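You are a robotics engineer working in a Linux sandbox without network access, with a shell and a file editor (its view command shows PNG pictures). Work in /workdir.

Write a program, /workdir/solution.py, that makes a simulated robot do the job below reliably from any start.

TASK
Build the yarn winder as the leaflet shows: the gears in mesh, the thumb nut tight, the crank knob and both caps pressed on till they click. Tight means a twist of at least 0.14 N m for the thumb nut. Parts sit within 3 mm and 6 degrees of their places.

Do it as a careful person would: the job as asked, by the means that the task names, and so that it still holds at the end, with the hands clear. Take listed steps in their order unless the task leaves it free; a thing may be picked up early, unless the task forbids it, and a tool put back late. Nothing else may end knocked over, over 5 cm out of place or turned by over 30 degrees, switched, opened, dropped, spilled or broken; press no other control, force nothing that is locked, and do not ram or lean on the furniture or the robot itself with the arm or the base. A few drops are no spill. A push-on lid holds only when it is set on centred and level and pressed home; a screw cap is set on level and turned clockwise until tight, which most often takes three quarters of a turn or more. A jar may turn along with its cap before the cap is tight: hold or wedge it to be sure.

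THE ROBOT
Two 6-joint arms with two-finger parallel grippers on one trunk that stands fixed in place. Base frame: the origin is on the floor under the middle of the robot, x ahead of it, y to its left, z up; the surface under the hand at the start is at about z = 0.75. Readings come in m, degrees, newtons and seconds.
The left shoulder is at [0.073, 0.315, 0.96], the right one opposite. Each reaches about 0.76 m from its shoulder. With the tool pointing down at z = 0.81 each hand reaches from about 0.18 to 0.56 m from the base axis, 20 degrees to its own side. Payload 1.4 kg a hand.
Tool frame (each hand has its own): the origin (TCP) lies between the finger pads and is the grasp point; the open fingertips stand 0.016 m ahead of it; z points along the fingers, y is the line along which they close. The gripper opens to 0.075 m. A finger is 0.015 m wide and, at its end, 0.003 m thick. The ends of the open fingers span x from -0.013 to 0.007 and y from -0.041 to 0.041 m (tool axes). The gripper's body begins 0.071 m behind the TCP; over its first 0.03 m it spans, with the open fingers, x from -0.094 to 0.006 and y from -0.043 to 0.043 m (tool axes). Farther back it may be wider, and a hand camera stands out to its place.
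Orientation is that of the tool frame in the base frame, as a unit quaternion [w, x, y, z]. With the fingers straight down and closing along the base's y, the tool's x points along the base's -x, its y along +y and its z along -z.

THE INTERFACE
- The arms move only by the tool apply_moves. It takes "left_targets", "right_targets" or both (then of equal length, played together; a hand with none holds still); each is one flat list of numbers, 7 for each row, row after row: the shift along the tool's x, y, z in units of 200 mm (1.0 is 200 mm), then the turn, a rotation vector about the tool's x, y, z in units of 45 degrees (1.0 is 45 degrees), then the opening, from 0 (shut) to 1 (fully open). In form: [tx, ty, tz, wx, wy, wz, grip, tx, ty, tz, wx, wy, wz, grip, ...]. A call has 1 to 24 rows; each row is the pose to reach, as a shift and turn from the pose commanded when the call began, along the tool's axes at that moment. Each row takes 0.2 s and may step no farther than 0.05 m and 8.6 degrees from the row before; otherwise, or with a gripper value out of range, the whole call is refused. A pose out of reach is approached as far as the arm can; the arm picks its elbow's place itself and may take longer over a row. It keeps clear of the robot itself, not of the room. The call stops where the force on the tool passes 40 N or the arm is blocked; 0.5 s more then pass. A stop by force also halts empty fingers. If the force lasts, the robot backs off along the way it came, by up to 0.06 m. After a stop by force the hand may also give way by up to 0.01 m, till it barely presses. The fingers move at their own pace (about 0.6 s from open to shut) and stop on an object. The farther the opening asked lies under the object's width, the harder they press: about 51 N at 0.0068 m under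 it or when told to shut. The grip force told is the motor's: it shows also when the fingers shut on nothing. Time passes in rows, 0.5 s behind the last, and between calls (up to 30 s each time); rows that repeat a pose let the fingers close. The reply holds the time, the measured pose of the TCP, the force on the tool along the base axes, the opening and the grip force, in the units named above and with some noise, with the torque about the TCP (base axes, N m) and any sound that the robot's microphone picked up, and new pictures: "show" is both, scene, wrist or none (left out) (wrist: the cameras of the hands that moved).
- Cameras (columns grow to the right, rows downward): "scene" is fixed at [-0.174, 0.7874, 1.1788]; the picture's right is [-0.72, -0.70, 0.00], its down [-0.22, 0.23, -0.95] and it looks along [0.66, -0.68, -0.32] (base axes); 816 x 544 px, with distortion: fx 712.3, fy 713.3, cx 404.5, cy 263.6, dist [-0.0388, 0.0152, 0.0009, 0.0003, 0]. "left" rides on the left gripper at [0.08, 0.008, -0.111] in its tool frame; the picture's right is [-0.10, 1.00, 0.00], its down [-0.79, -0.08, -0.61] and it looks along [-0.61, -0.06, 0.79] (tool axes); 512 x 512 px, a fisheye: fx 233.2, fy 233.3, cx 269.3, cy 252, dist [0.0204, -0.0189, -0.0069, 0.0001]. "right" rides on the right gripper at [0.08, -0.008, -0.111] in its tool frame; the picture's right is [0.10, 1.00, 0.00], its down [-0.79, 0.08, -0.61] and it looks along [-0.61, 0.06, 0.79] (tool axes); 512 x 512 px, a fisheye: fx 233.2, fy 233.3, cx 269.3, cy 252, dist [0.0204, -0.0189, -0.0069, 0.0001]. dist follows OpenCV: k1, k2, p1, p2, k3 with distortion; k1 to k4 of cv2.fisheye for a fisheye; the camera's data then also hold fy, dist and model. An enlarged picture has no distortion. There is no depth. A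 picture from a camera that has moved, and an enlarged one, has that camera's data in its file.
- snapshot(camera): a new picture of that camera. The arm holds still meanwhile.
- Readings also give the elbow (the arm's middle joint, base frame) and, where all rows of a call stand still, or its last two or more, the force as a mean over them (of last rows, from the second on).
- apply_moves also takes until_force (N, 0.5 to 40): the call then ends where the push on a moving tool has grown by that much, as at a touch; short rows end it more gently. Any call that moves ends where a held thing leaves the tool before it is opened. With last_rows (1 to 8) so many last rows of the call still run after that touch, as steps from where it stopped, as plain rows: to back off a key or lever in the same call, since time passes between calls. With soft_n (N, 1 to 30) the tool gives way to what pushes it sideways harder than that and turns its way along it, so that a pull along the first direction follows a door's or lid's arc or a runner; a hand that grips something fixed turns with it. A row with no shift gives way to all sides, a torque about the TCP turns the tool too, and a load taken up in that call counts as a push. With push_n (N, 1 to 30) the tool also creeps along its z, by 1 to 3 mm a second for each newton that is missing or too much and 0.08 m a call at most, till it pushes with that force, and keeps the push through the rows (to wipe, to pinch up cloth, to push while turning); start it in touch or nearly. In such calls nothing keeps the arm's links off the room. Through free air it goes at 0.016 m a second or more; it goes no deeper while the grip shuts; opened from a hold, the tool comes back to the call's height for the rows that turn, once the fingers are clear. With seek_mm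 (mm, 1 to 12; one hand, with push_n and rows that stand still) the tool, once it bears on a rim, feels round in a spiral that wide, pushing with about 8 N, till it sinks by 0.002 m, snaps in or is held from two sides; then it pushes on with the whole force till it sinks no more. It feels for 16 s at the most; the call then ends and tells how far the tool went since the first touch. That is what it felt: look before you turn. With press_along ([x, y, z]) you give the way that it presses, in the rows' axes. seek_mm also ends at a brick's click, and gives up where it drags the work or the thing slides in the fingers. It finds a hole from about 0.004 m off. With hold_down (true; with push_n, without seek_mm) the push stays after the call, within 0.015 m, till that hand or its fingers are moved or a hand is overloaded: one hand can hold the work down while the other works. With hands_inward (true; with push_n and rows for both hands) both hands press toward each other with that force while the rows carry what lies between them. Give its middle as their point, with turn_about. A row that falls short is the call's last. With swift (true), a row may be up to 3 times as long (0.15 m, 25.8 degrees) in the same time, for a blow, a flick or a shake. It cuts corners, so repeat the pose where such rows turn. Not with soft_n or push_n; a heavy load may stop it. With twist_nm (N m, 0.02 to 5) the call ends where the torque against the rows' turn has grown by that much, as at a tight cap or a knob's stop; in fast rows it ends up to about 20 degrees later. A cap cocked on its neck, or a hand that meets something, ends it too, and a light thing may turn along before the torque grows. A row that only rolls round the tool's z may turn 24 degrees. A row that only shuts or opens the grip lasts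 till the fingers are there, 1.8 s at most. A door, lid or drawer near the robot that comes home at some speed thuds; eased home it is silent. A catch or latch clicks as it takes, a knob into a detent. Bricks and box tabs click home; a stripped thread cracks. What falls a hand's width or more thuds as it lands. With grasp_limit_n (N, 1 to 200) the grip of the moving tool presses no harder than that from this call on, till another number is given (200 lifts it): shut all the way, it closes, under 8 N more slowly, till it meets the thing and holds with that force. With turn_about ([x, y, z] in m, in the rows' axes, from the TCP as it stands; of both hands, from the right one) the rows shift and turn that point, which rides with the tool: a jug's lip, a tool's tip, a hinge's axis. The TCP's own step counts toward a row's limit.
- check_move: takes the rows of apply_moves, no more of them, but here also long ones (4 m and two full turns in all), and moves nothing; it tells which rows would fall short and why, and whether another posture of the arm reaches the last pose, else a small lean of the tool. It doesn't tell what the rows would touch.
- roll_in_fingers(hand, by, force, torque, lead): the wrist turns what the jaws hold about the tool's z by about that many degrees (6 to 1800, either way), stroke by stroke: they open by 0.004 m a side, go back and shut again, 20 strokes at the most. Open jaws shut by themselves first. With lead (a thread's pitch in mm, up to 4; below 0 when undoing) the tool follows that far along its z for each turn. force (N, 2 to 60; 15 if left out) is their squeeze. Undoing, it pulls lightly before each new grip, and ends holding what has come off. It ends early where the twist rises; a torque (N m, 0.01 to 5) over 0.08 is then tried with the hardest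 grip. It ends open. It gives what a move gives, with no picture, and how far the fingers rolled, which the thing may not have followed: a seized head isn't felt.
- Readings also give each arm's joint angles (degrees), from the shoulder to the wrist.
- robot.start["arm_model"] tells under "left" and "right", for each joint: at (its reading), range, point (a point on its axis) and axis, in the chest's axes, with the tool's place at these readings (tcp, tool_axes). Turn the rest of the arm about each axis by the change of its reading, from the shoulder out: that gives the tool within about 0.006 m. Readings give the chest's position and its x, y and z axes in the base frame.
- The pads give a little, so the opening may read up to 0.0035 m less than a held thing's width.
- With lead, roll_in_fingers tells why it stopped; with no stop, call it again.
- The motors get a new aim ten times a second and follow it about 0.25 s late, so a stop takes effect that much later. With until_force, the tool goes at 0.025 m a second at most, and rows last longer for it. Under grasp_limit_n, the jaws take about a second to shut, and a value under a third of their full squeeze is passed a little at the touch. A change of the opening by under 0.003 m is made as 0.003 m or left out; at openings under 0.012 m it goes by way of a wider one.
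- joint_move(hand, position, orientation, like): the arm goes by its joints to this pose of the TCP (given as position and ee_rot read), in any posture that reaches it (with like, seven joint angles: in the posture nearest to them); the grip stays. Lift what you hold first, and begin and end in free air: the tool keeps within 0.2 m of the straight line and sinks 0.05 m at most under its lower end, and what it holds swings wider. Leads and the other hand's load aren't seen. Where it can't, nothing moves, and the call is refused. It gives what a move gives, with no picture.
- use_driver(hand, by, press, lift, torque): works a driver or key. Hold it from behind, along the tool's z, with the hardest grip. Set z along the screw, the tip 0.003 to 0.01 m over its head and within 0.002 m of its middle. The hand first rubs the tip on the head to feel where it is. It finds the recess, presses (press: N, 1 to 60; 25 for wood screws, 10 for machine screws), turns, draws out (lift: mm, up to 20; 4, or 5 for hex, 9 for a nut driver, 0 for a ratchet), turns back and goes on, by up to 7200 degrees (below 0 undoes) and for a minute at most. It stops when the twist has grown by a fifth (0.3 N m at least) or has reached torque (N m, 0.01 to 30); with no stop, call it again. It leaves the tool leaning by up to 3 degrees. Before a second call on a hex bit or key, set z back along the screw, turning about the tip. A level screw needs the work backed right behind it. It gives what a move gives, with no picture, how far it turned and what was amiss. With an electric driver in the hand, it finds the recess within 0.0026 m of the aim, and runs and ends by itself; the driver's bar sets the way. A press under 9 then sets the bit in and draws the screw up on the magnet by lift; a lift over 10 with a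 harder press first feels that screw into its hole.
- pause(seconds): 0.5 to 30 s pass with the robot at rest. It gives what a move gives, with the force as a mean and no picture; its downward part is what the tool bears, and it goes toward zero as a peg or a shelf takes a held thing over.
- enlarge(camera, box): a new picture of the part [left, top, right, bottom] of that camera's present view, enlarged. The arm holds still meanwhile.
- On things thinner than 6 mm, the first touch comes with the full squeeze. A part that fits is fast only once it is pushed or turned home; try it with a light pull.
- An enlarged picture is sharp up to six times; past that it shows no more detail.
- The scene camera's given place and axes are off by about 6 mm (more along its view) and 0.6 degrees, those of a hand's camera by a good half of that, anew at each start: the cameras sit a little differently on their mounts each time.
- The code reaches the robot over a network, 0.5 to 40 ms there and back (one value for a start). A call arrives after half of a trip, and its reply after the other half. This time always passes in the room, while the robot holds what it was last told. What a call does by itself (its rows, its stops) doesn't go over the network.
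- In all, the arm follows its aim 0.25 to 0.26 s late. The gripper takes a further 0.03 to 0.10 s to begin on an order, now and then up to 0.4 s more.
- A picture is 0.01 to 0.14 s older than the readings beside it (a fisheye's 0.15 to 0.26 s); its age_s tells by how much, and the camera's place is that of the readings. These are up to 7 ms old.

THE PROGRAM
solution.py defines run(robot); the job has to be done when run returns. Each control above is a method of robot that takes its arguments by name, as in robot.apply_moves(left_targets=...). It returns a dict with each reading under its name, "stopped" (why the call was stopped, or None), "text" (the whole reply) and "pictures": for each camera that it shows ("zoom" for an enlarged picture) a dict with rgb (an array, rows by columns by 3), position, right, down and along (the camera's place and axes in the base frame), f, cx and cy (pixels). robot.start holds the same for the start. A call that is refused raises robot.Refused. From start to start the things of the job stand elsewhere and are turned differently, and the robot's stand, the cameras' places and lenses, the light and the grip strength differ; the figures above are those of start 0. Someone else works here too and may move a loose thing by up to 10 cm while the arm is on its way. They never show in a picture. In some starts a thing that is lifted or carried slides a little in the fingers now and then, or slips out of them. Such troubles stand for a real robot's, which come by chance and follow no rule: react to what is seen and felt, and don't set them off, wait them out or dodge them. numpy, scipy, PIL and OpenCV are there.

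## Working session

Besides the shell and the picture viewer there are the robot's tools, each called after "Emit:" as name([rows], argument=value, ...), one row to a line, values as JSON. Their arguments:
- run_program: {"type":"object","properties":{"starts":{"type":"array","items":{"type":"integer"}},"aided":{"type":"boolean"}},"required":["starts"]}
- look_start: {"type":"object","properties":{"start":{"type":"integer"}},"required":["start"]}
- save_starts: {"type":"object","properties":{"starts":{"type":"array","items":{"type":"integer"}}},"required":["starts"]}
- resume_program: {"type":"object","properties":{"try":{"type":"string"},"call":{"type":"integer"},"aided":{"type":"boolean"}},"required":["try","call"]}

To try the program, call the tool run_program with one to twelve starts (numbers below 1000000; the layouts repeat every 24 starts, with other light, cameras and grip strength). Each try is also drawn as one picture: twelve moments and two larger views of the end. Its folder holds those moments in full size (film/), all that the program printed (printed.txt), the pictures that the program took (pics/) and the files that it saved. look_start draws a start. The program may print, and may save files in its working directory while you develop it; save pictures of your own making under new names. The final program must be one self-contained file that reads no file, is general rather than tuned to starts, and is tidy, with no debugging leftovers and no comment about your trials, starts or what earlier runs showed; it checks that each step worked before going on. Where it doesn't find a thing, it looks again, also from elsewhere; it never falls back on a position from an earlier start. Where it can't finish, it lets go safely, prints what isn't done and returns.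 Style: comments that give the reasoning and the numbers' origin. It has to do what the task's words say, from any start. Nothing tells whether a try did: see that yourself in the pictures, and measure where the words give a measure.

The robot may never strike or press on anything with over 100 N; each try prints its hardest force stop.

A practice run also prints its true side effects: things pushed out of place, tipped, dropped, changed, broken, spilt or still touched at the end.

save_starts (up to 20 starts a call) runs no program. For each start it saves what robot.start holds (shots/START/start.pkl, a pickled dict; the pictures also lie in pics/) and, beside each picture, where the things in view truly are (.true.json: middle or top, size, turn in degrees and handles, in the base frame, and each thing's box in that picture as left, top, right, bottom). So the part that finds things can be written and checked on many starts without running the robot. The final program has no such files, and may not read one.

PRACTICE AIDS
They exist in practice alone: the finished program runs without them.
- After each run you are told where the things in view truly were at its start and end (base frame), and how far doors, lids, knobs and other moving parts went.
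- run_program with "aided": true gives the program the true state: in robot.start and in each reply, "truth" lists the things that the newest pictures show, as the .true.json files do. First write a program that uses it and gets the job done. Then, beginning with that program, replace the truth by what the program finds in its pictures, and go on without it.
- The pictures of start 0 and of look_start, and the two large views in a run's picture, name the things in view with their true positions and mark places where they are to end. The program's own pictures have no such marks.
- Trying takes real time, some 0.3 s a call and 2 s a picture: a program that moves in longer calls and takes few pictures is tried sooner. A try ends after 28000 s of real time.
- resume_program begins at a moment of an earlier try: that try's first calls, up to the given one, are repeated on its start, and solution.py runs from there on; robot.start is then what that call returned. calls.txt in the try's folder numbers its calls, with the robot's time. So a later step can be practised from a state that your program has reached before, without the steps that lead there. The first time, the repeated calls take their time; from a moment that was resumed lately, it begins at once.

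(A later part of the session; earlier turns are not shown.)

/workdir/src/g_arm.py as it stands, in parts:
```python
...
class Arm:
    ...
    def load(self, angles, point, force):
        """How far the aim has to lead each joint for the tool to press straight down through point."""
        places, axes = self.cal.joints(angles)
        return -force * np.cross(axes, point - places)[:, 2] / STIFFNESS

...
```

```bash
cd /workdir && cat src/d_models.py src/f1_survey.py
```

```text
# ---------------------------------------------------------------- the hand, the base and the parts
# Sizes were measured by fitting these models to enlarged pictures from several sides.

GRIP_MAX = 75 * MM
FINGER = np.array([  # sections in the tool's frame: z, front x, back x, inner y, outer y
    (-58, -95, 7.5, 3, 25), (-48, -94.6, 7.5, 3, 23.3), (-42, -63.9, 7.5, 2.6, 20.1),
    (-30, -45.6, 7.5, 2.2, 15), (-15, -30.2, 7.6, 1, 8.5), (-4, -19.9, 7.4, .2, 6.2),
    (6, -11.4, 7.5, 0, 4.45), (15, -3.9, 7.4, .15, 2.85), (16.1, -3.4, 4.9, .65, 2.6)])
PALM = Shape().box(104, 100, -83, -57, (-43, 0)).lathe([(30, -200), (30, -83)], 16, (-40, 0)).done()
PAD = np.array([1.5, 0, 11]) * MM  # the middle of a fingertip's pad


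def fingers(opening, step=None):
    shape = Shape(step)
    for side in (1, -1):
        shape.loft([rectangle(back - front, outer - inner, z, ((back + front) / 2, side * (outer + inner + opening / MM) / 2))
                    for z, front, back, inner, outer in FINGER], creases=False)
    return shape.done()


def beads(a, b, r):
    """A row of balls (x, y, z, radius) from a to b."""
    count = int(norm(np.subtract(b, a)) / max(4, r)) + 2
    return np.c_[np.linspace(a, b, count), np.full(count, r)] * MM


def finger_balls():
    rows = []
    for z in (14.8, 11, 7, 3, -2, -8, -15, -23, -32, -42, -50):
        front, back, inner, outer = (np.interp(z, FINGER[:, 0], column) for column in FINGER.T[1:])
        r = (outer - inner) / 2
        rows.append(beads((front + r - 1, inner + r, z), (back - r, inner + r, z), r))
    return np.vstack(rows)


FINGER_BALLS = finger_balls()
BODY_BALLS = np.vstack(  # rails, motor, camera stalk and camera, each with 3 mm to spare
    [beads((x, -41, z), (x, 41, z), 12) for x in (-86, -65, -43, -21, 0) for z in (-66, -76)]
    + [beads((-42, 0, -100), (-42, 0, -170), 34), beads((0, 0, -112), (65, 0, -112), 10),
       beads((78, -8, -111), (78, 8, -111), 21)])


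def hand_balls(opening):
    return np.vstack([FINGER_BALLS * [1, side, 1, 1] + [0, side * opening / 2, 0, 0] for side in (1, -1)] + [BODY_BALLS])


FLOOR = TABLE - 1 * MM  # the wood's rounded edges make the models stand this much too high
DECK = 20                                                   # top of the base over the table
THREADED, SHORT, SPINDLE = (-88.1, 0), (-17.3, 0), (23.3, 0)  # the axles, from the base's middle
INNER_SLOT, CORNER_SLOT = (92.3, 0), (127.3, 25.1)
WASHER = DECK + 3.5                                         # the gears run on washers


def base_shape(fine):
    # The wood's edges are rounded, which makes the outline look a little thinner than the board.
    shape = Shape(3.1 if fine else None).box(290, 109.7, .9, DECK - .9, corner=16 * fine, creases=False)
    for at, steps in ((THREADED, [(5, 26), (4, 36.3)]), (SHORT, [(4, 30.1)]), (SPINDLE, [(3, 133.4)])):
        low = DECK
        for r, top in [(9, 3.5)] + steps:
            shape.lathe([(r, low), (r, DECK + top)], 24 if fine else 8, at, tag=1)
            low = DECK + top
    if fine:
        shape.step = 1.5
        for at in (INNER_SLOT, CORNER_SLOT):
            shape.hole(rectangle(7, 12.5, DECK, at), tag=1)
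    return shape.done()


BASE, BASE_BULK = base_shape(True), base_shape(False)
BOARD = Shape(6).box(199.6, 249.4, 1.5, 6.5, creases=False).done()
BOARD_BULK = Shape().box(200, 250, 0, 7).done()


def gear(count, root, step):
    """A toothed disc. The teeth's ends are roof-shaped, so that they slide past one another."""
    shape = Shape(step).lathe([(root, 0), (root, 10)], 2 * count, creases=count > 12)
    tooth = np.array([(-.3, -1.85), (2.2, -1.85), (5.1, -.6), (5.1, .6), (2.2, 1.85), (-.3, 1.85)])
    for turn in about(EZ, np.arange(count) * 2 * np.pi / count):
        shape.loft([np.c_[tooth * [1, width] + [root, 0], [z] * 6] @ turn.T
                    for z, width in ((0, .4), (1.5, 1), (8.5, 1), (10, .4))], creases=False)
    return shape


def bored(shape, r, *ends, n=24):
    for z in ends:
        shape.hole(circle(r, z, n), EZ if z else -EZ)
    return shape


def stack(*steps):
    """A coarse model from (radius, top) of cylinders that stand on one another."""
    shape, low = Shape(), 0
    for r, top in steps:
        shape.lathe([(r, low), (r, top)], 16)
        low = top
    return shape


def guide(top, step=None):
    """A post on a tenon, with a wire ring on top."""
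    shape = Shape(step).box(6, 12, 0, 14.6, tag=2).box(11.8, 15.9, 14.6, top, corner=1.2 if step else 0, creases=False)
    if not step:
        return shape.box(3, 19, top, top + 19)
    wire = [(circle(1.5, 0, 8) + [0, 8.1, 0]) @ about(EX, a).T + [0, 0, top + 8.8] for a in np.linspace(-60, 240, 11) * DEG]
    for pair in zip(wire, wire[1:]):
        shape.loft(pair, tag=1, creases=False)
    return shape


LEANS = np.arange(-140, 141, 10) * DEG


class Part:
    """A loose part. Its frame stands at the middle of its foot, z up as in the finished winder.

    shape is the fine model for the pictures, bulk the coarse one for keeping clear. grips lists
    (height, width, first heading) where the fingers may take it; the other headings follow in steps
    of step. It looks the same after a turn by period (0 if round), and its teeth or flats follow
    one another by pitch. lying is the tilt of its axis when it lies on its side."""

    def __init__(self, name, colour, shape, bulk, grips, step=15, period=0, pitch=0, lying=None):
        self.name, self.colour, self.shape, self.bulk = name, colour, shape.done(), bulk.done()
        self.model, self.height = Model(self.shape, colour), self.shape.high[2]
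        self.period, self.pitch = period * DEG, pitch * DEG
        self.spins = np.arange(0, 360, step) * DEG
        # What lies flat on the table may only leave room for the very tips of the fingers.
        grips = np.array([(*grip, shy) for shy in ((0, 2.5) if lying else (0,)) for grip in grips])
        self.widths, self.shy = grips[:, 1] * MM, grips[:, 3] * MM
        # Poses of the tool in the part's frame, by grip, lean and heading.
        self.holds = np.array([pose(tool_axes(first * DEG + self.spins, LEANS[:, None]), height * MM * EZ)
                               @ pose(p=-PAD - shy * MM * EZ) for height, _, first, shy in grips])
        sides = [about(EZ, heading * DEG) @ about(EY, lying * DEG) @ about(EZ, roll * DEG)
                 for heading in (range(0, 360, 30) if lying else ()) for roll in ((0, 90) if period == 180 else (pitch / 2,))]
        # The ways it may be found, each with a handicap for being unusual, and the ways to set it down.
        self.attitudes = [(np.eye(3), 0), (about(EY, np.pi), .06)] + [(turn, .03) for turn in sides]
        self.rests = [np.eye(3)] * (period != 180) + sides
        # A squat part rights itself when it is let go a few steps of lean off.
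        self.slants = np.array([0, 1, -1, 2, -2] if lying and self.height < 15 * MM else [0])
        points = self.shape.points[::len(self.shape.points) // 150]
        self.balls = np.c_[points, np.full(len(points), 2 * MM)]


PIN = (33, 0)
PIN_SHAPE = Shape(1).lathe([(3, 10), (3, 23), (2.2, 24)], 16, PIN, tag=1).done()
HUB = stack((13, 22)).done()
LARGE = Part('large gear', 'red',
             bored(gear(36, 42, 2.5).lathe([(13, 10), (13, 22)], 32), 5.2, 0, 22).lathe([(3, 10), (3, 23), (2.2, 24)], 16, PIN, tag=1),
             stack((47.5, 10), (13, 22)).lathe([(3, 10), (3, 24)], 8, PIN), [(17.5, 26, 0), (19.5, 26, 0)], 15, 360, 10)
MEDIUM = Part('medium gear', 'yellow', bored(gear(20, 22, 2.5).lathe([(11, 10), (11, 18)], 32), 4.2, 0, 18),
              stack((27.5, 10), (11, 18)), [(16.7, 22, 0), (18.5, 22, 0)], 18, 18, 18)
SMALL = Part('small gear', 'blue',
             bored(gear(12, 12, 1.5).lathe([(11.5, 10), (11.5, 32)], 32).lathe([(9.25, 32), (9.25, 40.4), (7.9, 42)], 6), 3.7, 42, n=6),
             stack((17.3, 10), (11.5, 32), (9.3, 42)), [(22, 23, 0), (28, 23, 0)], 15, 60, 30, 98)
NUT = Part('thumb nut', 'black', bored(Shape(1.5).lathe([(9, 0), (9, 3)], 32).lathe([(14, 3), (14, 14)], 12), 4.3, 0, 14),
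           stack((9, 3), (14, 14)), [(8.5, 27, 15), (10.5, 27, 15)], 30, 30, 30, 90)
AXLE_CAP = Part('axle cap', 'black', bored(Shape(1).lathe([(9.05, 0), (9.05, 11.5), (5.6, 13)], 48), 4.3, 0),
                stack((9, 13)), [(4.5, 18, 0), (8, 18, 0)], lying=90)
KNOB = Part('crank knob', 'beech', bored(Shape(1).lathe([(8, 0), (8, 14), (9.3, 22), (10.05, 29), (9.95, 37), (6, 43)], 48), 3.3, 0),
            stack((8, 14), (10, 43)), [(32, 20, 0), (22, 18.8, 0), (9, 16, 0)], lying=86)
PLATE = Part('yarn plate', 'white', bored(Shape(2).lathe([(43, 0), (45.05, 2), (45.05, 4)], 96).lathe([(13.9, 4), (13.9, 16)], 6), 9.6, 0, 16, n=6),
             stack((45, 4), (13.9, 16)), [(11.5, 24, 0), (13.5, 24, 0)], 60, 60, 30)
CONE = Part('winding cone', 'teal', bored(bored(Shape(2).lathe([(21, 0), (15, 85)], 64), 3.3, 85), 15.5, 0, n=48),
            Shape().lathe([(21, 0), (15, 85)], 16), [(35, 37.5, 0), (55, 35, 0), (70, 33, 0)], lying=94)
CONE_CAP = Part('cone cap', 'white', bored(Shape(1).lathe([(14.05, 0), (14.05, 11.3), (9.3, 13)], 48), 3.3, 0),
                stack((14, 13)), [(4.5, 28, 0), (8, 28, 0)], lying=90)
TALL, LOW = (Part(name, 'beech', guide(top, 1.5), guide(top),
                  [(z, width, heading) for z in heights for width, heading in ((16, 0), (12, 90))], 180, 180, lying=90)
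             for name, top, heights in (('tall yarn guide', 85.2, (55, 77)), ('short yarn guide', 45.2, (28, 38))))
# In the leaflet's order. Its last step takes both guides; the short one goes first, while there is room.
PARTS = [LARGE, MEDIUM, SMALL, NUT, AXLE_CAP, KNOB, PLATE, CONE, CONE_CAP, LOW, TALL]

# Each part's peg, the height of its seat over the table, and how far above its seat it passes over
# the peg's tip and begins to fit closely (mm). The knob's are counted in the large gear's frame.
SEATS = {LARGE: (THREADED, WASHER, 32.8, 32.8), MEDIUM: (SHORT, WASHER, 26.6, 26.6), SMALL: (SPINDLE, WASHER, 130, 130),
         NUT: (THREADED, 46, 10.3, 10.3), AXLE_CAP: (SHORT, 42, 8.1, 8.1), KNOB: (PIN, 10, 14, 14),
         PLATE: (SPINDLE, 55.5, 98, 10), CONE: (SPINDLE, 59.5, 94, 80), CONE_CAP: (SPINDLE, 145, 8.5, 8.5),
         TALL: (INNER_SLOT, 5.2, 14.6, 14.6), LOW: (CORNER_SLOT, 5.2, 14.6, 14.6)}
MATES = {MEDIUM: LARGE, SMALL: MEDIUM, KNOB: LARGE, PLATE: SMALL}  # whose turn a part has to suit
CLICKING = AXLE_CAP, KNOB, CONE_CAP

HOLDER = Shape(2).box(89.6, 29.4, 7, 23.3, corner=2, creases=False).done()
HOLDER_BULK = Shape().box(90, 30, 0, 24).done()
HOLDER_AT = pose(p=(.04, .095, 0))  # in the cone board's frame
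HOLDER_SLOTS = {TALL: pose(p=(-.03, 0, .0105)), LOW: pose(p=(.03, 0, .0105))}
PLATFORM = Shape().box(400, 900, 0, 858, (-35, 0)).done()  # the robot's own, from the floor

# The leaflet is an A3 sheet that faces the robot and leans back; its frame lies under the sheet's middle.
SHEET_AT = pose(about(EY, 27 * DEG), (0, 0, .132))
SHEET = Shape(8).box(2, 420, -148.5, 148.5, creases=False).done()
LEAFLET = Shape().loft([rectangle(190, 426, -2, (25, 0)), rectangle(52, 426, 270, (94, 0))]).done()
# ---------------------------------------------------------------- colours

def ramp(value, low, high):
    return np.clip((value - low) / (high - low), 0, 1).astype(np.float32)


def table_colour(view):
    """Median red, green and blue of the bare table in a fisheye picture."""
    X = apply(inv(view.pose), grid((.25, .6), (-.6, .6), .01, TABLE).reshape(-1, 3))
    u = view.pixel(X)
    keep = view.inside(u, 30)
    keep[keep] = ~view.hidden(X[keep], ())
    rgb = view.sample(view.rgb, u[keep]).astype(float)
    pale = (rgb[:, 2] > .72 * rgb[:, 0]) & (rgb.mean(1) > .6 * np.percentile(rgb.mean(1), 90))
    return np.median(rgb[pale], 0)


def likeness(view, colour):
    """How well each pixel suits a material, from 0 to 1. Tints are taken against the table's
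    grey, which removes the cast of the lamp and of the camera."""
    if colour not in view.fields:
        rgb = cv2.GaussianBlur(view.rgb.astype(np.float32), (0, 0), .7) * np.float32(view.white.mean() / view.white)
        grey = rgb.mean(2)
        red, blue = (2 * (rgb[..., k] - rgb[..., 1]) / (grey + 4) for k in (0, 2))
        view.fields[colour] = np.ascontiguousarray(MATERIALS[colour](red, blue, grey / np.percentile(grey[grey > 15], 75)))
    return view.fields[colour]


MATERIALS = {
    'wood': lambda r, b, g: ramp(r - b, .15, .6),
    'beech': lambda r, b, g: ramp(r, .38, .55) * ramp(-b, .2, .4) * ramp(r, 1.3, 1.),
    'board': lambda r, b, g: ramp(r - b, .35, .6) * ramp(r, .56, .42),
    'red': lambda r, b, g: ramp(r, 1.1, 1.9),
    'yellow': lambda r, b, g: ramp(-b, .85, 1.35) * ramp(r, 1.4, .9),
    'blue': lambda r, b, g: ramp(b, .25, .9),
    'teal': lambda r, b, g: ramp(-r, .2, .8) * ramp(b, .7, .3),
    'black': lambda r, b, g: ramp(np.hypot(r, b), .5, .25) * ramp(g, .68, .42),
    'white': lambda r, b, g: ramp(np.hypot(r, b), .42, .22) * ramp(g, .4, .6),
}


# ---------------------------------------------------------------- base, boards and calibration

def grid(xs, ys, step, z):
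    x, y = np.meshgrid(np.arange(*xs, step), np.arange(*ys, step), indexing='ij')
    return np.dstack([x, y, np.full_like(x, z)])


def overlay(views, points, image_of, others=()):
    """What the views show at each point of a grid, and how much each view counts there."""
    values, weights = [], []
    for view in views:
        X = apply(inv(view.pose), points.reshape(-1, 3))
        u = view.pixel(X)
        clear = view.inside(u, 12)
        clear[clear] = ~view.hidden(X[clear], others, 3 * MM)
        values.append(view.sample(image_of(view), u.reshape(points.shape[:2] + (2,))))
        weights.append((clear * (.25 / norm(X)) ** 2).reshape(points.shape[:2]))
    return np.array(values), np.array(weights)


def find_slab(views, colour, bulk, side=0):
    """The best place for a rectangle of that colour in a plan of the table made from the views."""
    step, size, height = 4 * MM, 2 * bulk.high[:2], bulk.corners[0][:, 2].max()
    points = grid((.14, .8), (-.66, .66), step, TABLE + height)
    like, weight = overlay(views, points, lambda view: likeness(view, colour))
    plan = (((like - .4) * weight).sum(0) / (weight.sum(0) + .2)).astype(np.float32)
    offsets = grid((-44 * step, 44.5 * step), (-44 * step, 44.5 * step), step, 0)
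    best = (-np.inf, None)
    for yaw in np.arange(0, 180, 3) * DEG:
        beyond = (abs(offsets @ about(EZ, yaw))[..., :2] - size / 2).max(-1)
        score = cv2.filter2D(plan, -1, ramp(beyond, step, -step), borderType=cv2.BORDER_CONSTANT)
        score[side * points[..., 1] < 0] = -np.inf
        place = np.unravel_index(score.argmax(), score.shape)
        if score[place] > best[0]:
            best = score[place], spin(yaw, points[place] - height * EZ)
    return best[1], best[0] * step ** 2 / np.prod(size)


class Fixture:
    """Something wooden that lies flat on the table."""

    def __init__(self, shape, bulk, T):
        self.shape, self.bulk, self.pose = shape, bulk, T


def adjust(shots, fixtures, reaches):
    """Fit the arms' calibrations and the fixtures' places together to the edges in the pictures.

    shots holds (calibration, views taken from one pose). What the arm model cannot explain, about
    0.8 mm and 0.1 degrees, is left free for each pose. Each round searches one of the reaches (mm)."""
    arms = list({id(cal): cal for cal, _ in shots}.values())
    n = len(Calibration.SPREAD)
    first_fixture, first_shot = n * len(arms), n * len(arms) + 3 * len(fixtures)
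    spread = np.r_[np.tile(Calibration.SPREAD, len(arms)), np.tile([.05, .05, .3], len(fixtures)),
                   np.tile([.8 * MM] * 3 + [.12 * DEG] * 3, len(shots))]
    rest = np.zeros((len(shots), 6))
    for reach in np.multiply(reaches, MM):
        H = np.diag(spread ** -2)
        b = -np.r_[np.ravel([cal.x for cal in arms]), np.zeros(3 * len(fixtures)), rest.ravel()] / spread ** 2
        found = expected = 0
        for k, (cal, views) in enumerate(shots):
            poses = cal.camera(views[0].angles, cal.x + np.r_[np.zeros((1, n)), np.eye(n) * 1e-5])
            by_arm = untwist(inv(poses[0]) @ poses[1:]).T / 1e-5
            for view, (f, fixture) in itertools.product(views, enumerate(fixtures)):
                view.pose = poses[0] @ twist(rest[k])
                others = [(other.shape, other.pose) for other in fixtures[:f]]
                match = Match(view, fixture.shape, fixture.pose, reach, others, likeness(view, 'wood'))
                columns = np.r_[n * arms.index(cal) + np.arange(n), first_fixture + 3 * f + np.arange(3),
                                first_shot + 6 * k + np.arange(6)]
                dH, db = match.equations(np.c_[match.by_camera @ by_arm, match.by_thing[:, [0, 1, 5]], match.by_camera])
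                H[np.ix_(columns, columns)] += dH
                b[columns] += db
                found += (match.expected * (abs(match.offset) < 1) * (match.contrast > .03)).sum()
                expected += match.expected.sum()
        step = np.linalg.solve(H, b)
        for cal, change in zip(arms, step[:first_fixture].reshape(-1, n)):
            cal.x = cal.x + change
        for fixture, (x, y, yaw) in zip(fixtures, step[first_fixture:first_shot].reshape(-1, 3)):
            fixture.pose = fixture.pose @ spin(yaw, (x, y, 0))
        rest += step[first_shot:].reshape(-1, 6)
    for (cal, views), left in zip(shots, rest):
        for view in views:
            view.pose = cal.camera(view.angles) @ twist(left)
    return found / max(expected, 1)


def calibrate_arm(arm, views):
    """Calibrate one arm on the base and the board at its side. Returns these, and how well they fit."""
    def fittings_seen(T):  # the outline fits either way round, the axles and slots do not
        matches = [Match(view, BASE, T, 2 * MM) for view in views]
        return sum(m.contrast.clip(0, .15) @ ((BASE.tag[m.index] > 0) & (abs(m.offset) < 1.5)) for m in matches)

    base = Fixture(BASE, BASE_BULK, find_slab(views, 'beech', BASE_BULK)[0])
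    board = Fixture(BOARD, BOARD_BULK, find_slab(views, 'board', BOARD_BULK, arm.side)[0])
    shots = [(arm.cal, [view]) for view in views]
    arm.cal.x = 0 * arm.cal.x
    adjust(shots, [base, board], (25, 18, 12, 8, 5))
    first, tries = (arm.cal.x, base.pose, board.pose), []
    for shift in (0, -9 * MM, 9 * MM):  # a wooden part at the base's end can pass for that end
        arm.cal.x, base.pose, board.pose = first
        base.pose = base.pose @ pose(p=shift * EX)
        adjust(shots, [base, board], (6, 4, 3))
        base.pose = max((base.pose, base.pose @ spin(np.pi)), key=fittings_seen)
        tries.append((adjust(shots, [base, board], (2.5, 2, 1.5, 1)), arm.cal.x, base.pose, board.pose))
    say(' calibration', [round(float(t[0]), 2) for t in tries])  #DBG
    share, arm.cal.x, base.pose, board.pose = max(tries, key=lambda entry: entry[0])
    return base, board, share


def calibrate(arms, views):
    """Calibrate both arms. Returns the base and the boards, and the share of their edges that fit."""
    (base, left, first), (same, right, second) = map(calibrate_arm, arms, views)
    # So far each arm has a frame of its own: move the second one's onto the first one's.
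    move, cal = base.pose @ inv(same.pose), arms[1].cal
    foot = pose(p=cal.chain.foot)
    cal.x[12:18] = untwist(inv(foot) @ move @ foot @ twist(cal.x[12:18]))
    right.pose = move @ right.pose
    shots = [(arm.cal, [view]) for arm, own in zip(arms, views) for view in own]
    return [base, left, right], min(first, second, adjust(shots, [base, left, right], (5, 3, 2, 2, 1.5, 1.5, 1, 1)))
```

```bash
cd /workdir && cat src/f2_find.py dev/p1.py dev/hooks.py dev/go.sh dev/lg.sh dev/build.py dev/env.py dev/ed.py
```

```text
# ---------------------------------------------------------------- finding the leaflet and the parts

def find_leaflet(views):
    """The leaflet stands where its print looks the same from all sides."""
    step = 6 * MM
    sheet = grid((-.12, .06), (-.55, .55), step, 0)[..., [2, 1, 0]]

    def sameness(T):
        grey, weight = overlay(views, apply(T @ SHEET_AT, sheet), lambda view: view.colour[..., 0])
        detail = np.array([np.tanh(8 * (1 - g / (cv2.blur(g, (7, 7)) + 1))) for g in grey]) * (weight > 0)
        pairs = (detail.sum(0) ** 2 - (detail ** 2).sum(0)) / ((weight > 0).sum(0) + 2) ** 2
        along = np.convolve(pairs.sum(0), np.hanning(100) ** .3, 'same')
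        return along.max(), T @ pose(p=sheet[0, along.argmax()] * EY)

    T = max((sameness(pose(p=(x, 0, TABLE))) for x in np.arange(.52, .86, .008)), key=lambda found: found[0])[1]
    T = Model(SHEET, 'white').fit(T @ SHEET_AT, views, within((4, 20, .5), (.1, .3, 2)), frame=T)[0] @ inv(SHEET_AT)
    return spin(yaw_of(T), (*T[:2, 3], TABLE))


def ground(points, fixtures):
    """Height of the bare surface under each point."""
    z = np.full(points.shape[:-1], FLOOR)
    for fixture in fixtures:
        over = (abs(apply(inv(fixture.pose), points)[..., :2]) < fixture.bulk.high[:2]).all(-1)
        z[over] = np.maximum(z[over], TABLE + fixture.bulk.corners[0][:, 2].max())
    return z


class Plan:
    """The table from straight above, put together from many views."""
    STEP = 2.5 * MM

    def __init__(self, views, fixtures, blinds):
        def balanced(view):
            rgb = view.rgb * np.float32(view.white.mean() / view.white)
            grey = rgb.mean(2)
            return rgb * np.float32(200 / np.percentile(grey[grey > 15], 75))

        self.points = grid((.15, .8), (-.7, .7), self.STEP, 0)
        self.points[..., 2] = ground(self.points, fixtures) + 7 * MM  # inside even the flattest part
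        rgb, weight = overlay(views, self.points, balanced, blinds)
        weight = weight[..., None] ** 2
        self.rgb = (((rgb * weight).sum(0) + .4) / (weight.sum(0) + .002)).astype(np.float32)
        self.known, self.white, self.fields = weight.sum(0)[..., 0] > .01, np.ones(3), {}

    def around(self, image, radius):
        """For each cell, the image at 16 points on a circle round it."""
        return np.array([np.roll(image, np.round(step).astype(int), (0, 1)) for step in circle(radius / self.STEP, 0, 16)[:, :2]])

    def spots(self, part, taken, count=3):
        """The likeliest places for a part: blobs of its colour and size, or circles of its radius."""
        like = likeness(self, part.colour) * self.known
        core = cv2.GaussianBlur(like, (0, 0), .35 * part.shape.radius / self.STEP)
        outside = np.sort(self.around(like, part.shape.radius + 6 * MM), 0)[-4]
        score = core - outside
        if part.colour == 'white':  # on the pale table only the rim shows
            inner, outer = (self.around(self.rgb, part.shape.high[1] + side * self.STEP) for side in (-1, 1))
            score += 2 * core * np.sort(ramp(norm(inner - outer), 4, 30), 0)[:10].mean(0)
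        for shape, T in taken:
            X = apply(inv(T), self.points)
            score[(abs(X - shape.middle) < (shape.high - shape.low) / 2 + [0, 0, 10 * MM]).all(-1)] = -1
        for _ in range(count):
            spot = self.points[np.unravel_index(score.argmax(), score.shape)]
            if score.max() > .1:
                yield spot
            score[norm(self.points - spot) < part.shape.radius + 5 * MM] = -1


def resting(part, turn, spot):
    """The pose of a part that is turned so, with its middle over the spot and its lowest point on it."""
    offsets = (part.shape.hull - part.shape.middle) @ turn.T
    return pose(turn, spot - offsets[:, 2].min() * EZ) @ pose(p=-part.shape.middle)


def settled(part, T, fixtures):
    """A measured pose, set down on the surface if it is only a little above or below it."""
    lowest = min(apply(T, part.shape.hull), key=lambda point: point[2])
    lift = ground(lowest[None], fixtures)[0] - lowest[2]
    return shifted(T, lift * EZ) if abs(lift) < 3 * MM else T


def fit_spin(part, T, views, spread, others=(), frame=None):
    """Fit a part whose turn about its own axis is not known: its teeth or flats, then its pin."""
    repeat = part.pitch if part is LARGE else part.period
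    starts = np.arange(-repeat / 2, repeat / 2 - 1e-6, part.pitch / 2) if part.pitch else [0]
    fits = [part.model.fit(T @ spin(angle), views, spread, others, frame) for angle in starts]
    T, share = max(fits, key=lambda found: found[1])
    if part is LARGE:
        T = max(T @ spin(np.arange(36) * part.pitch), key=lambda S: pin_seen(S, views, others))
    return T, share


def pin_seen(T, views, others):
    """Evidence for the large gear's pin: its edges, and steel where the red disc would show."""
    total = 0
    for view in views:
        edges = Edges(view, PIN_SHAPE, T, [*others, (HUB, T)])
        if len(edges.u) > 4:
            total += edges.rate(T[None], 'red', .4 * MM, 60)[0][0] / 30
        local, points = inv(view.pose) @ T, np.array([(*PIN, z) for z in range(11, 24)]) * MM
        eye = inv(local)[:3, 3]
        on_disc = norm((eye + (points - eye) * (eye[2] - 10 * MM) / (eye[2] - points[:, 2:]))[:, :2]) < 41 * MM
        X = apply(local, points)
        clear = on_disc & view.inside(view.pixel(X)) & ~view.hidden(X, [*others, (HUB, T)])
        total += (clear * (.8 - view.sample(likeness(view, 'red'), view.pixel(X)))).sum() / 5
    return total


def agreement_each(model, T, views, others):
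    """Mean agreement with pictures from different poses, which the arm's error shifts a little."""
    return np.mean([model.fit(T, [view], within(1, .3), others)[1] for view in views])


def mouth_seen(part, T, views):
    """A cap looks much the same either way up, but for the mouth of its bore, which is less than
    half as bright as the face. Below zero if the pictures speak against the pose."""
    evidence = 0
    for view in views if part in (AXLE_CAP, CONE_CAP) else ():
        local = inv(view.pose) @ T
        facing = unit(inv(local)[:3, 3] - part.shape.middle)[2]
        rings = (apply(local, circle(r * MM, part.height * (facing > 0), 16)) for r in (2, 6.5))
        inner, outer = (np.median(view.sample(view.colour[..., 0], view.pixel(ring))) for ring in rings)
        evidence -= np.clip(4 * facing, -1, 1) * (abs(facing) > .15) * np.clip(.78 - inner / outer, -.15, .15)
    return min(evidence, 0)


def recognise(part, spot, views, fixtures, others):
    """Try every way for a part to rest near a spot. Returns the best pose and its agreement."""
    size, ways = part.shape.radius, []
    for turn, rare in part.attitudes:
        outline = (part.shape.hull - part.shape.middle) @ turn.T
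        levels = ground(spot + 1.15 * outline, fixtures)
        ways += [(turn, level, rare, 1) for level in np.unique(levels)]
        for step, span in itertools.product(np.unique(levels)[1:], (1.25, 1.9)):  # it may lean on an edge
            downhill = -unit(outline[levels == step].mean(0) * FLAT)
            slope = (step - levels.min()) / (span * (outline @ downhill).max() + 1e-9)
            if 0 < slope < .75:
                ways.append((about(np.cross(EZ, downhill), slope) @ turn, levels.min(), rare + .02, 4))
    tries = []
    for turn, level, rare, doubt in ways:
        T = resting(part, turn, np.r_[spot[:2], level])
        spread = within((2 + 100 * size,) * 2 + (1,), (doubt * .03 / size,) * 2 + (10,))
        found, rating = part.model.narrow_down(T, views, spread, others, pose(p=apply(T, part.shape.middle)))
        tries.append((rating - rare + mouth_seen(part, found, views) / 2, rare, found))
    results = []
    for rating, rare, T in sorted(tries, key=lambda entry: -entry[0])[:4]:
        T = part.model.narrow_down(T, views, within(1.5, .1 / size), others)[0]
        T = fit_spin(part, T, views, within(1, .04 / size), others)[0]
        share = agreement_each(part.model, T, views, others)
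        results.append((share - rare + mouth_seen(part, T, views), T, share))
    return max(results, key=lambda entry: entry[0])[1:]


def find_holder(views, board):
    """The guides' holder is fixed to a corner of the cone board, which looks the same turned round."""
    return max((board.pose @ spin(turn) @ HOLDER_AT for turn in (0, np.pi)),
               key=lambda T: Model(HOLDER, 'beech').agreement(T, views))
STRICT=False; ATTEMPTS=3
RESUME=os.path.exists('/workdir/dev/resume.txt') and open('/workdir/dev/resume.txt').read().strip()
def run(robot):
    import traceback
    if RESUME: job=resume(robot,RESUME); robot=job.robot
    else: robot=Tap(robot); job=Job(robot)
    out=sys.stdout; sys.stdout=open('log.txt','w',buffering=1); err=''
    try:
        job.build(); job.withdraw()
    except Exception: err=traceback.format_exc()[-500:]; print(err); checkpoint(job,'crash')
    sys.stdout=out; finish()
    import resource; print(''.join(l[6:] for l in open('log.txt') if l.startswith('While'))[-600:]+err+'END',len(job.mounted),robot.n,round(robot.time),round(time.time()-robot.t0),round(time.process_time()),resource.getrusage(0).ru_maxrss>>10)
import sys,pickle,time,os,glob; sys.path.insert(0,'/workdir/dev')
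np.set_printoptions(precision=2,suppress=True,linewidth=200)
class Tap:
    "counts calls, keeps the newest truth"
    def __init__(s,robot): s.r=robot; s.start=robot.start; s.Refused=robot.Refused; s.n=0; s.truth={}; s.keep(robot.start); s.t0=time.time(); s.time=0
    def keep(s,r):
        s.time=r.get('time',getattr(s,'time',0))
        t=r.get('truth') or []
        if isinstance(t,dict): t=[x for v in t.values() for x in (v['things'] if isinstance(v,dict) else v if isinstance(v,list) else [])]
        for x in t: s.truth[x['name']]=x
    def __getattr__(s,k):
        f=getattr(s.r,k)
        def g(**kw):
            r=f(**kw); s.n+=1; s.keep(r); return r
        return g
def gauge(job,d):
    "true frame -> my frame"
    A=np.array([f.pose[:2,3] for f in job.fixtures[:3]]); B=np.array([d[k]['centre'][:2] for k in('yarn winder base','gear board','cone board')])
    a=(A-A.mean(0))@[1,1j]; b=(B-B.mean(0))@[1,1j]
    return inv(pose(p=np.r_[B.mean(0),0])@spin(np.angle((b*a.conj()).sum()))@pose(p=-np.r_[A.mean(0),0]))
class Pk(pickle.Pickler):
    def persistent_id(s,o):
        if isinstance(o,Tap): return 'robot'
        if isinstance(o,Part): return o.name
        if isinstance(o,Shape):
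            for k,v in globals().items():
                if v is o and k.isupper(): return k
            for p in PARTS:
                if p.shape is o: return p.name+':shape'
                if p.bulk is o: return p.name+':bulk'
    def reducer_override(s,o):
        if isinstance(o,View): return (_view,({k:v for k,v in o.__dict__.items() if k not in('fields','colour')},))
        if type(o).__name__ in('Job','Bench','Arm','Fixture','Calibration','Chain','Shape') : return (_make,(type(o).__name__,),o.__dict__)
        if o is _view or o is _make: return (_glob,(o.__name__,))
        return NotImplemented
def _view(d):
    v=View.__new__(View); v.__dict__.update(d); v.prepare(); return v
def _make(k): return globals()[k].__new__(globals()[k])
import devglob; devglob.G=globals(); _glob=devglob.glob_
def save(o,fn): Pk(open(fn,'wb')).dump(o)
def load(fn,robot=None):
    u=pickle.Unpickler(open(fn,'rb'))
    def pl(k):
        if k=='robot': return robot
        if k in globals(): return globals()[k]
        n,_,a=k.partition(':'); p=[p for p in PARTS if p.name==n][0]; return getattr(p,a) if a else p
    u.persistent_load=pl; return u.load()
def mm(T): return np.r_[T[:3,3]*1e3,rotvec(T[:3,:3])/DEG]
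def checkpoint(job,tag=''): save(job,f'job{job.robot.n}.pkl'); print('[checkpoint',job.robot.n,tag,round(job.robot.time),'s]')
def resume(robot,fn):
    robot=Tap(robot); job=load('/workdir/runs/'+fn,robot); robot.n=int(fn.split('job')[1][:-4]); return job

PICS=[]
def say(*a): print(*[round(float(x),2) if isinstance(x,(float,np.floating)) else x for x in a])
def said(arm): return ' | '.join(l for l in arm.reply['text'].split('\n') if not l.startswith(('left_','right_','chest','time','stops so far')) and 'joints allow' not in l)
def draw(view,items,scale=2,gamma=.7,others=(),im=None,col=None):
    if im is None: im=cv2.resize((255*(view.rgb/255.)**gamma).astype(np.uint8),None,fx=scale,fy=scale,interpolation=cv2.INTER_CUBIC)
    for sh,T in items:
        m=Edges(view,sh,T,others)
        for p,o in zip(m.u,m.outline): cv2.circle(im,tuple(int(x) for x in np.round((p+.5)*scale-.5)),1,col or ((0,255,0) if o else (0,255,255)),-1)
    return im
def shot(view,shape,T):
    im=draw(view,[(shape,T)],1)[::-1,::-1]; PICS.append(cv2.resize(im,(400,400),interpolation=cv2.INTER_AREA))
def finish(cols=4,size=400,last=8):
    from mont import mont
    if PICS:
        mont(PICS[-last:],cols=cols,size=size); os.makedirs('ov',exist_ok=True)
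        for k,p in enumerate(PICS): cv2.imwrite(f'ov/{k:03}.jpg',p[...,::-1])
def judge(job,part,T):
    d=getattr(job.robot,'truth',{})
    if T is None or part.name not in d or 'gear board' not in d or 'cone board' not in d: return ''
    t=d[part.name]; c=apply(gauge(job,d),t['centre']); return f"err {norm(apply(T,part.shape.middle)-c+[0,0,.001])*1e3:.1f} tilt {np.arccos(T[2,2])/DEG:.0f}/{t['tilt']}"

def watch(arm,chunk):
    d=arm.cal.chain.solve(arm.read)-arm.cal.chain.solve(chunk[-1]); t=said(arm); a=arm.cal.chain.solve(chunk)
    open('calls.log','a').write(f"{arm.robot.n} {arm.name} rows {len(chunk)} lag {d/DEG} at {arm.angles/DEG} xyz {arm.read[:3,3]*1e3} slack {arm.cal.chain.slack(a).min()/DEG:.0f} {t}\n")
    if t and 'snap' not in t: print('  !',arm.robot.n,arm.name,t)
#!/bin/bash
# go.sh [RUN/jobN.pkl] : build the dev program, resuming or not
cd /workdir; python3 dev/build.py dev/p1.py >/dev/null
if [ -n "$1" ]; then sed -i "s|^RESUME=.*|RESUME='$1'; STRICT=${2:-True}|" solution.py; else sed -i "s|^RESUME=.*|RESUME=None|" solution.py; fi; grep '^RESUME' solution.py
#!/bin/bash
# lg.sh RUN [from-pattern] [lines]: condensed log
grep -v '^      \|^  nut' /workdir/runs/$1/log.txt | sed 's/np.float64(\([0-9.]*\))/\1/g; s/  */ /g; s/\[ /[/g; s/ \]/]/g' | awk -v p="${2:-.}" '$0~p{f=1} f' | head -${3:-60} | cut -c1-${4:-130}
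import glob,sys
def source(): return '\n\n'.join(open(f).read() for f in sorted(glob.glob('/workdir/src/*.py')))
if __name__=='__main__':
    s=source()
    if len(sys.argv)>1 and sys.argv[1]!='final': s+='\n\nexec(open("/workdir/dev/hooks.py").read())\n'+open(sys.argv[1]).read()
    else: s=''.join(l for l in s.splitlines(True) if not l.rstrip().endswith('#DBG'))
    open('/workdir/solution.py','w').write(s); print(len(s.splitlines()),'lines')
import sys,glob,pickle,time; sys.path.insert(0,'/workdir/dev')
for _f in sorted(glob.glob('/workdir/src/*.py')): exec(compile(open(_f).read(),_f,'exec'))
from mont import mont
from truth import truth
np.set_printoptions(precision=4,suppress=True,linewidth=160)
def readpose(r,h):
    w,x,y,z=r[h+'_ee_rot']; return pose(Rotation.from_quat([x,y,z,w]).as_matrix(),r[h+'_position'])
exec(open('/workdir/dev/hooks.py').read())
import json
from PIL import Image
def runview(run,k,arm,opening):
    f=sorted(glob.glob(f'/workdir/runs/{run}/pics/*.png'))[k]; d=json.load(open(f[:-3]+'json')); d['rgb']=np.array(Image.open(f).convert('RGB')); arm.opening=opening
    return arm.view(d)
def sub(fn,a,b):
    fn='/workdir/src/'+[f for f in __import__('os').listdir('/workdir/src') if f.startswith(fn)][0]
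    s=open(fn).read(); assert s.count(a)==1,(fn,s.count(a),a); open(fn,'w').write(s.replace(a,b))
```

```bash
cd /workdir && for s in 2 4 6 7; do echo == $s; grep -n "out of reach\|leant\|stop" runs/036_start$s/calls.log | cut -c1-520 | head -5; done; cat dev/p2.py
```

```text
== 2
70:110 left rows 24 lag [ -66.19   -6.62    4.66   -2.95   57.25 -126.95] at [  4.35 -19.73  47.62  66.87  13.4  -24.67] xyz [173.9 329.3 911. ] slack 16 left hand out of reach, approached as far as the arm can: row 10 (row 10: the arm would meet the robot's body; short by 0.005 m and 6.0 degrees)
72:112 left rows 8 lag [ -65.77   -7.21    2.13    0.05   56.78 -127.02] at [  4.96 -19.21  47.1   66.99  12.68 -24.5 ] xyz [175.4 328.7 911.7] slack 15 left hand out of reach, approached as far as the arm can: row 4 (row 4: the arm would meet the robot's body; short by 0.005 m and 1.0 degrees)
73:114 left rows 24 lag [  4.79  16.77  26.09  30.    -1.42 -73.22] at [  2.53  36.85  19.26  87.4   -1.03 -77.6 ] xyz [228.5 261.4 866.4] slack 9 left hand out of reach, approached as far as the arm can: row 11 (row 11: joint 4 at its end (1 is at the shoulder); short by 0.005 m and 3.0 degrees)
74:115 left rows 9 lag [  4.72  16.81  23.35  32.7   -1.01 -73.59] at [  2.61  37.27  18.96  87.49  -0.87 -77.76] xyz [229.2 262.1 865.4] slack 28 left hand out of reach, approached as far as the arm can: row 1 (row 1: joint 4 at its end (1 is at the shoulder); short by 0.003 m and 0.0 degrees)
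75:117 left rows 24 lag [ -5.08  11.4    6.92   7.75   9.29 -36.34] at [  2.51  37.88  18.95  87.57  -1.64 -78.08] xyz [228.7 259.5 864.3] slack 1 left hand out of reach, approached as far as the arm can: row 1 (row 1: joint 4 at its end (1 is at the shoulder); short by 0.013 m and 5.0 degrees)
== 4
== 6
90:139 left rows 24 lag [ -51.7     5.73   -3.54    2.6    47.57 -100.87] at [ 22.53 -16.9   45.76  61.38   2.44 -12.02] xyz [192.6 352.9 906.4] slack 22 left hand out of reach, approached as far as the arm can: row 12 (row 12: the arm would meet the robot's body; short by 0.007 m and 7.0 degrees)
92:141 left rows 8 lag [ -51.8     5.1    -5.82    5.63   47.51 -100.93] at [ 22.63 -16.5   45.63  61.47   2.13 -11.82] xyz [192.7 352.4 906.1] slack 29 left hand out of reach, approached as far as the arm can: row 4 (row 4: the arm would meet the robot's body; short by 0.005 m and 1.0 degrees)
93:143 left rows 20 lag [-18.64  27.38  12.24  12.95 -11.88 -68.53] at [ 17.92  32.82  15.02  86.2  -12.68 -62.02] xyz [272.1 290.5 891. ] slack 6 left hand out of reach, approached as far as the arm can: row 12 (row 12: joint 4 at its end (1 is at the shoulder); short by 0.028 m and 0.0 degrees)
96:147 left rows 24 lag [-17.31  27.91  13.02   9.94 -14.95 -67.34] at [ 17.29  35.28  15.82  84.52 -17.01 -68.  ] xyz [280.3 276.9 879.5] slack 1 the left forearm leant on something, up to 26 N
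100:152 left rows 24 lag [-16.01  28.12  13.43   6.22 -17.49 -66.17] at [ 16.84  37.32  16.3   82.03 -20.83 -73.41] xyz [291.  267.1 867.2] slack 1 the left forearm leant on something, up to 23 N
== 7
def run(robot):
    import traceback
    robot=Tap(robot); job=Job(robot)
    out=sys.stdout; sys.stdout=open('log.txt','w',buffering=1); err=''
    old=Bench.tour
    def tour(self):
        v=old(self); save((self,v),'tour.pkl'); return v
    Bench.tour=tour
    try:
        job.look_around(LARGE); checkpoint(job); job.fetch(LARGE)
    except Exception: err=traceback.format_exc()[-200:]; print(err); checkpoint(job,'crash')
    sys.stdout=out; print(err)
```

```bash
cd /workdir && cat > dev/t.py <<'E'
import pickle,numpy as np
s=pickle.load(open('shots/0/start.pkl','rb'))
print(s.keys()); print(s['text'][:1500]); 
import json
print({k:np.round(v,3).tolist() if k!='names' else v for k,v in s['arm_model']['left'].items()})
E
python3 dev/t.py
```

```text
dict_keys(['stopped', 'text', 'time', 'left_position', 'left_ee_rot', 'left_wrist_force', 'left_ft_torque', 'left_opening', 'left_gripper_force', 'left_joint angles', 'left_elbow', 'right_position', 'right_ee_rot', 'right_wrist_force', 'right_ft_torque', 'right_opening', 'right_gripper_force', 'right_joint angles', 'right_elbow', 'chest position', 'chest axes', 'pictures', 'arm_model'])
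time: 0.0
left_position: [0.1972, 0.5173, 0.9749]
left_ee_rot: [-0.008, -0.003, 1.0, 0.006]
left_wrist_force: [0.2, 1.1, -0.9]
left_ft_torque: [-0.01, 0.02, 0.01]
left_opening: 0.075
left_gripper_force: 0.1
left_joint angles: [-49.5, 2.5, 0.0, 103.4, 74.2, 91.1, -49.2]
left_elbow: [0.0801, 0.3239, 1.2238]
right_position: [0.3005, -0.3916, 0.9949]
right_ee_rot: [-0.004, 0.0, 1.0, -0.003]
right_wrist_force: [0.0, -0.5, -0.5]
right_ft_torque: [-0.01, 0.01, 0.01]
right_opening: 0.075
right_gripper_force: 0.1
right_joint angles: [-17.5, 6.2, 0.0, 94.7, 79.4, 90.5, -17.5]
right_elbow: [0.1058, -0.315, 1.2221]
chest position: [0.0001, 0.0001, 0.9599]
chest axes: [[1.0, 0.0, 0.0], [0.0, 1.0, 0.0], [0.0, 0.0, 1.0]]Traceback (most recent call last):
  File "/workdir/dev/t.py", line 5, in <module>
    print({k:np.round(v,3).tolist() if k!='names' else v for k,v in s['arm_model']['left'].items()})
             ~~~~~~~~^^^^^
    return _wrapfunc(a, 'round', decimals=decimals, out=out)
    return _wrapit(obj, method, *args, **kwds)
    result = getattr(arr, method)(*args, **kwds)
numpy._core._exceptions._UFuncOutputCastingError: Cannot cast ufunc 'multiply' output from dtype('float64') to dtype('bool') with casting rule 'same_kind'
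```

```bash
cd /workdir && cat > dev/t.py <<'E'
import pickle,numpy as np
s=pickle.load(open('shots/0/start.pkl','rb'))
for k,v in s['arm_model']['left'].items(): print(k,v)
E
python3 dev/t.py; sed -n 64,72p runs/036_start2/calls.log | cut -c1-170; sed -n 86,90p runs/036_start6/calls.log | cut -c1-170; cat runs/036_start2/log.txt | head -30 | cut -c1-150
```

```text
at [-49.53, 2.47, 0.0, 103.39, 74.22, 91.14, -49.24]
range [[-148.0, 173.0], [-88.0, 118.0], [0.0, 0.0], [2.0, 175.0], [-88.0, 88.0], [2.0, 178.0], [-118.0, 118.0]]
point [[0.06, 0.3, -0.0409], [0.073, 0.3152, 0.0], [0.073, 0.3152, 0.0], [0.0804, 0.3238, 0.2638], [0.244, 0.5156, 0.2545], [0.2696, 0.5456, 0.1805], [0.2433, 0.516, 0.1452]]
axis [[0.0, 0.0, -1.0], [-0.7607, 0.6491, 0.0], [0.0, 0.0, 0.0], [-0.7607, 0.6491, 0.0], [-0.7607, 0.6491, 0.0], [0.6491, 0.7607, -0.0014], [0.0161, -0.0118, 0.9998]]
slides [False, False, False, False, False, False, False]
tcp [0.1972, 0.5173, 0.015]
tool_axes [[-0.9999, -0.005, 0.016], [-0.0048, 0.9999, 0.0119], [-0.0161, 0.0118, -0.9998]]
101 left rows 3 lag [-0.21 -0.02  0.25 -0.32  0.42 -0.2 ] at [ 43.35  23.94   1.44  62.48 -44.51  85.46] xyz [394.2 498.1 927.2] slack 25 
102 left rows 8 lag [-0.09 -0.4  -0.2   0.41  0.17 -0.17] at [ 43.63  24.38   2.83  60.76 -45.01  85.7 ] xyz [394.  498.7 919.2] slack 25 
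104 left rows 15 lag [ 0.14  0.43 -0.16  0.17 -0.54  0.51] at [19.5   0.96 18.04 65.26 -1.12  2.64] xyz [301.7 384.2 957.4] slack 19 
105 left rows 8 lag [-0.08 -0.04 -0.35  0.42  0.17 -0.22] at [19.44  1.08 20.1  62.88 -0.67  2.12] xyz [301.8 384.9 947.8] slack 23 
107 left rows 13 lag [ 0.05 -0.12 -0.05  0.23 -0.3   0.28] at [-31.66 -23.84  49.87  65.81  43.96 -94.43] xyz [236.8 289.4 923.7] slack 17 
108 left rows 8 lag [-0.26 -0.07 -0.16  0.41  0.19 -0.17] at [-31.84 -22.79  51.93  63.06  44.21 -94.72] xyz [237.1 289.4 912.7] slack 22 
110 left rows 24 lag [ -66.19   -6.62    4.66   -2.95   57.25 -126.95] at [  4.35 -19.73  47.62  66.87  13.4  -24.67] xyz [173.9 329.3 911. ] slack 16 left hand out of re
111 left rows 2 lag [ -66.16   -6.59    4.64   -2.97   57.25 -126.92] at [  4.38 -19.71  47.6   66.85  13.4  -24.64] xyz [174.  329.4 911. ] slack 16 
112 left rows 8 lag [ -65.77   -7.21    2.13    0.05   56.78 -127.02] at [  4.96 -19.21  47.1   66.99  12.68 -24.5 ] xyz [175.4 328.7 911.7] slack 15 left hand out of rea
133 left rows 12 lag [ 0.06  0.24  0.04  0.1  -0.36  0.26] at [25.96  2.97 16.1  61.86 -0.25 -3.83] xyz [312.7 419.1 956. ] slack 12 
134 left rows 8 lag [-0.18 -0.22 -0.28  0.17  0.15 -0.  ] at [25.89  3.08 18.02 59.31  0.01 -3.88] xyz [314.1 420.2 947. ] slack 26 
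136 left rows 13 lag [ 0.1  -0.1  -0.27  0.58 -0.24  0.03] at [ -22.55  -12.09   42.5    64.31   43.39 -100.79] xyz [272.8 301.4 921.3] slack 17 
137 left rows 8 lag [-0.33 -0.12 -0.21  0.19  0.45 -0.12] at [ -22.83  -10.99   44.57   61.01   43.84 -100.74] xyz [274.3 301.  909.7] slack 17 
139 left rows 24 lag [ -51.7     5.73   -3.54    2.6    47.57 -100.87] at [ 22.53 -16.9   45.76  61.38   2.44 -12.02] xyz [192.6 352.9 906.4] slack 22 left hand out of re
 calibration [0.93, 0.65, 0.65]
 calibration [0.91, 0.73, 0.69]
calibrated 0.88
found tall yarn guide 0.57 
found short yarn guide 0.78 
found large gear 0.81 
  ! 110 left left hand out of reach, approached as far as the arm can: row 10 (row 10: the arm would meet the robot's body; short by 0.005 m and 6.0 d
  ! 112 left left hand out of reach, approached as far as the arm can: row 4 (row 4: the arm would meet the robot's body; short by 0.005 m and 1.0 deg
found medium gear 0.76 
  ! 114 left left hand out of reach, approached as far as the arm can: row 11 (row 11: joint 4 at its end (1 is at the shoulder); short by 0.005 m and
  ! 115 left left hand out of reach, approached as far as the arm can: row 1 (row 1: joint 4 at its end (1 is at the shoulder); short by 0.003 m and 0
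  ! 117 left left hand out of reach, approached as far as the arm can: row 1 (row 1: joint 4 at its end (1 is at the shoulder); short by 0.013 m and 5
  ! 121 left left hand out of reach, approached as far as the arm can: row 9 (row 9: joint 4 at its end (1 is at the shoulder); short by 0.004 m and 0
found small gear 0 
  ! 125 left left hand out of reach, approached as far as the arm can: row 2 (row 2: joint 4 at its end (1 is at the shoulder); short by 0.009 m and 3
  ! 129 left left hand out of reach, approached as far as the arm can: row 1 (row 1: joint 4 at its end (1 is at the shoulder); short by 0.008 m and 3
  ! 133 left left hand out of reach, approached as far as the arm can: row 1 (row 1: joint 4 at its end (1 is at the shoulder); short by 0.008 m and 3
found winding cone 0.83 
  ! 137 left left hand out of reach, approached as far as the arm can: row 1 (row 1: joint 4 at its end (1 is at the shoulder); short by 0.009 m and 3
  ! 141 left left hand out of reach, approached as far as the arm can: row 1 (row 1: joint 4 at its end (1 is at the shoulder); short by 0.009 m and 3
  ! 145 left left hand out of reach, approached as far as the arm can: row 1 (row 1: joint 4 at its end (1 is at the shoulder); short by 0.013 m and 5
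  ! 151 left left hand out of reach, approached as far as the arm can: row 1 (row 1: joint 4 at its end (1 is at the shoulder); short by 0.008 m and 3
  ! 154 left left hand out of reach, approached as far as the arm can: row 1 (row 1: joint 4 at its end (1 is at the shoulder); short by 0.014 m and 3
  ! 158 left left hand out of reach, approached as far as the arm can: row 5 (row 5: joint 4 at its end (1 is at the shoulder); short by 0.006 m and 2
  ! 159 left left hand out of reach, approached as far as the arm can: row 2 (row 2: joint 4 at its end (1 is at the shoulder); short by 0.022 m and 6
  ! 162 left left hand out of reach, approached as far as the arm can: row 6 (row 6: joint 4 at its end (1 is at the shoulder); short by 0.025 m and 6
  ! 165 left left hand out of reach, approached as far as the arm can: row 1 (row 1: joint 4 at its end (1 is at the shoulder); short by 0.012 m and 3
  ! 169 left left hand out of reach, approached as far as the arm can: row 2 (row 2: joint 4 at its end (1 is at the shoulder); short by 0.01 m and 6.
found yarn plate 0.55 
  ! 173 left left hand out of reach, approached as far as the arm can: row 5 (row 5: joint 4 at its end (1 is at the shoulder); short by 0.006 m and 5
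```

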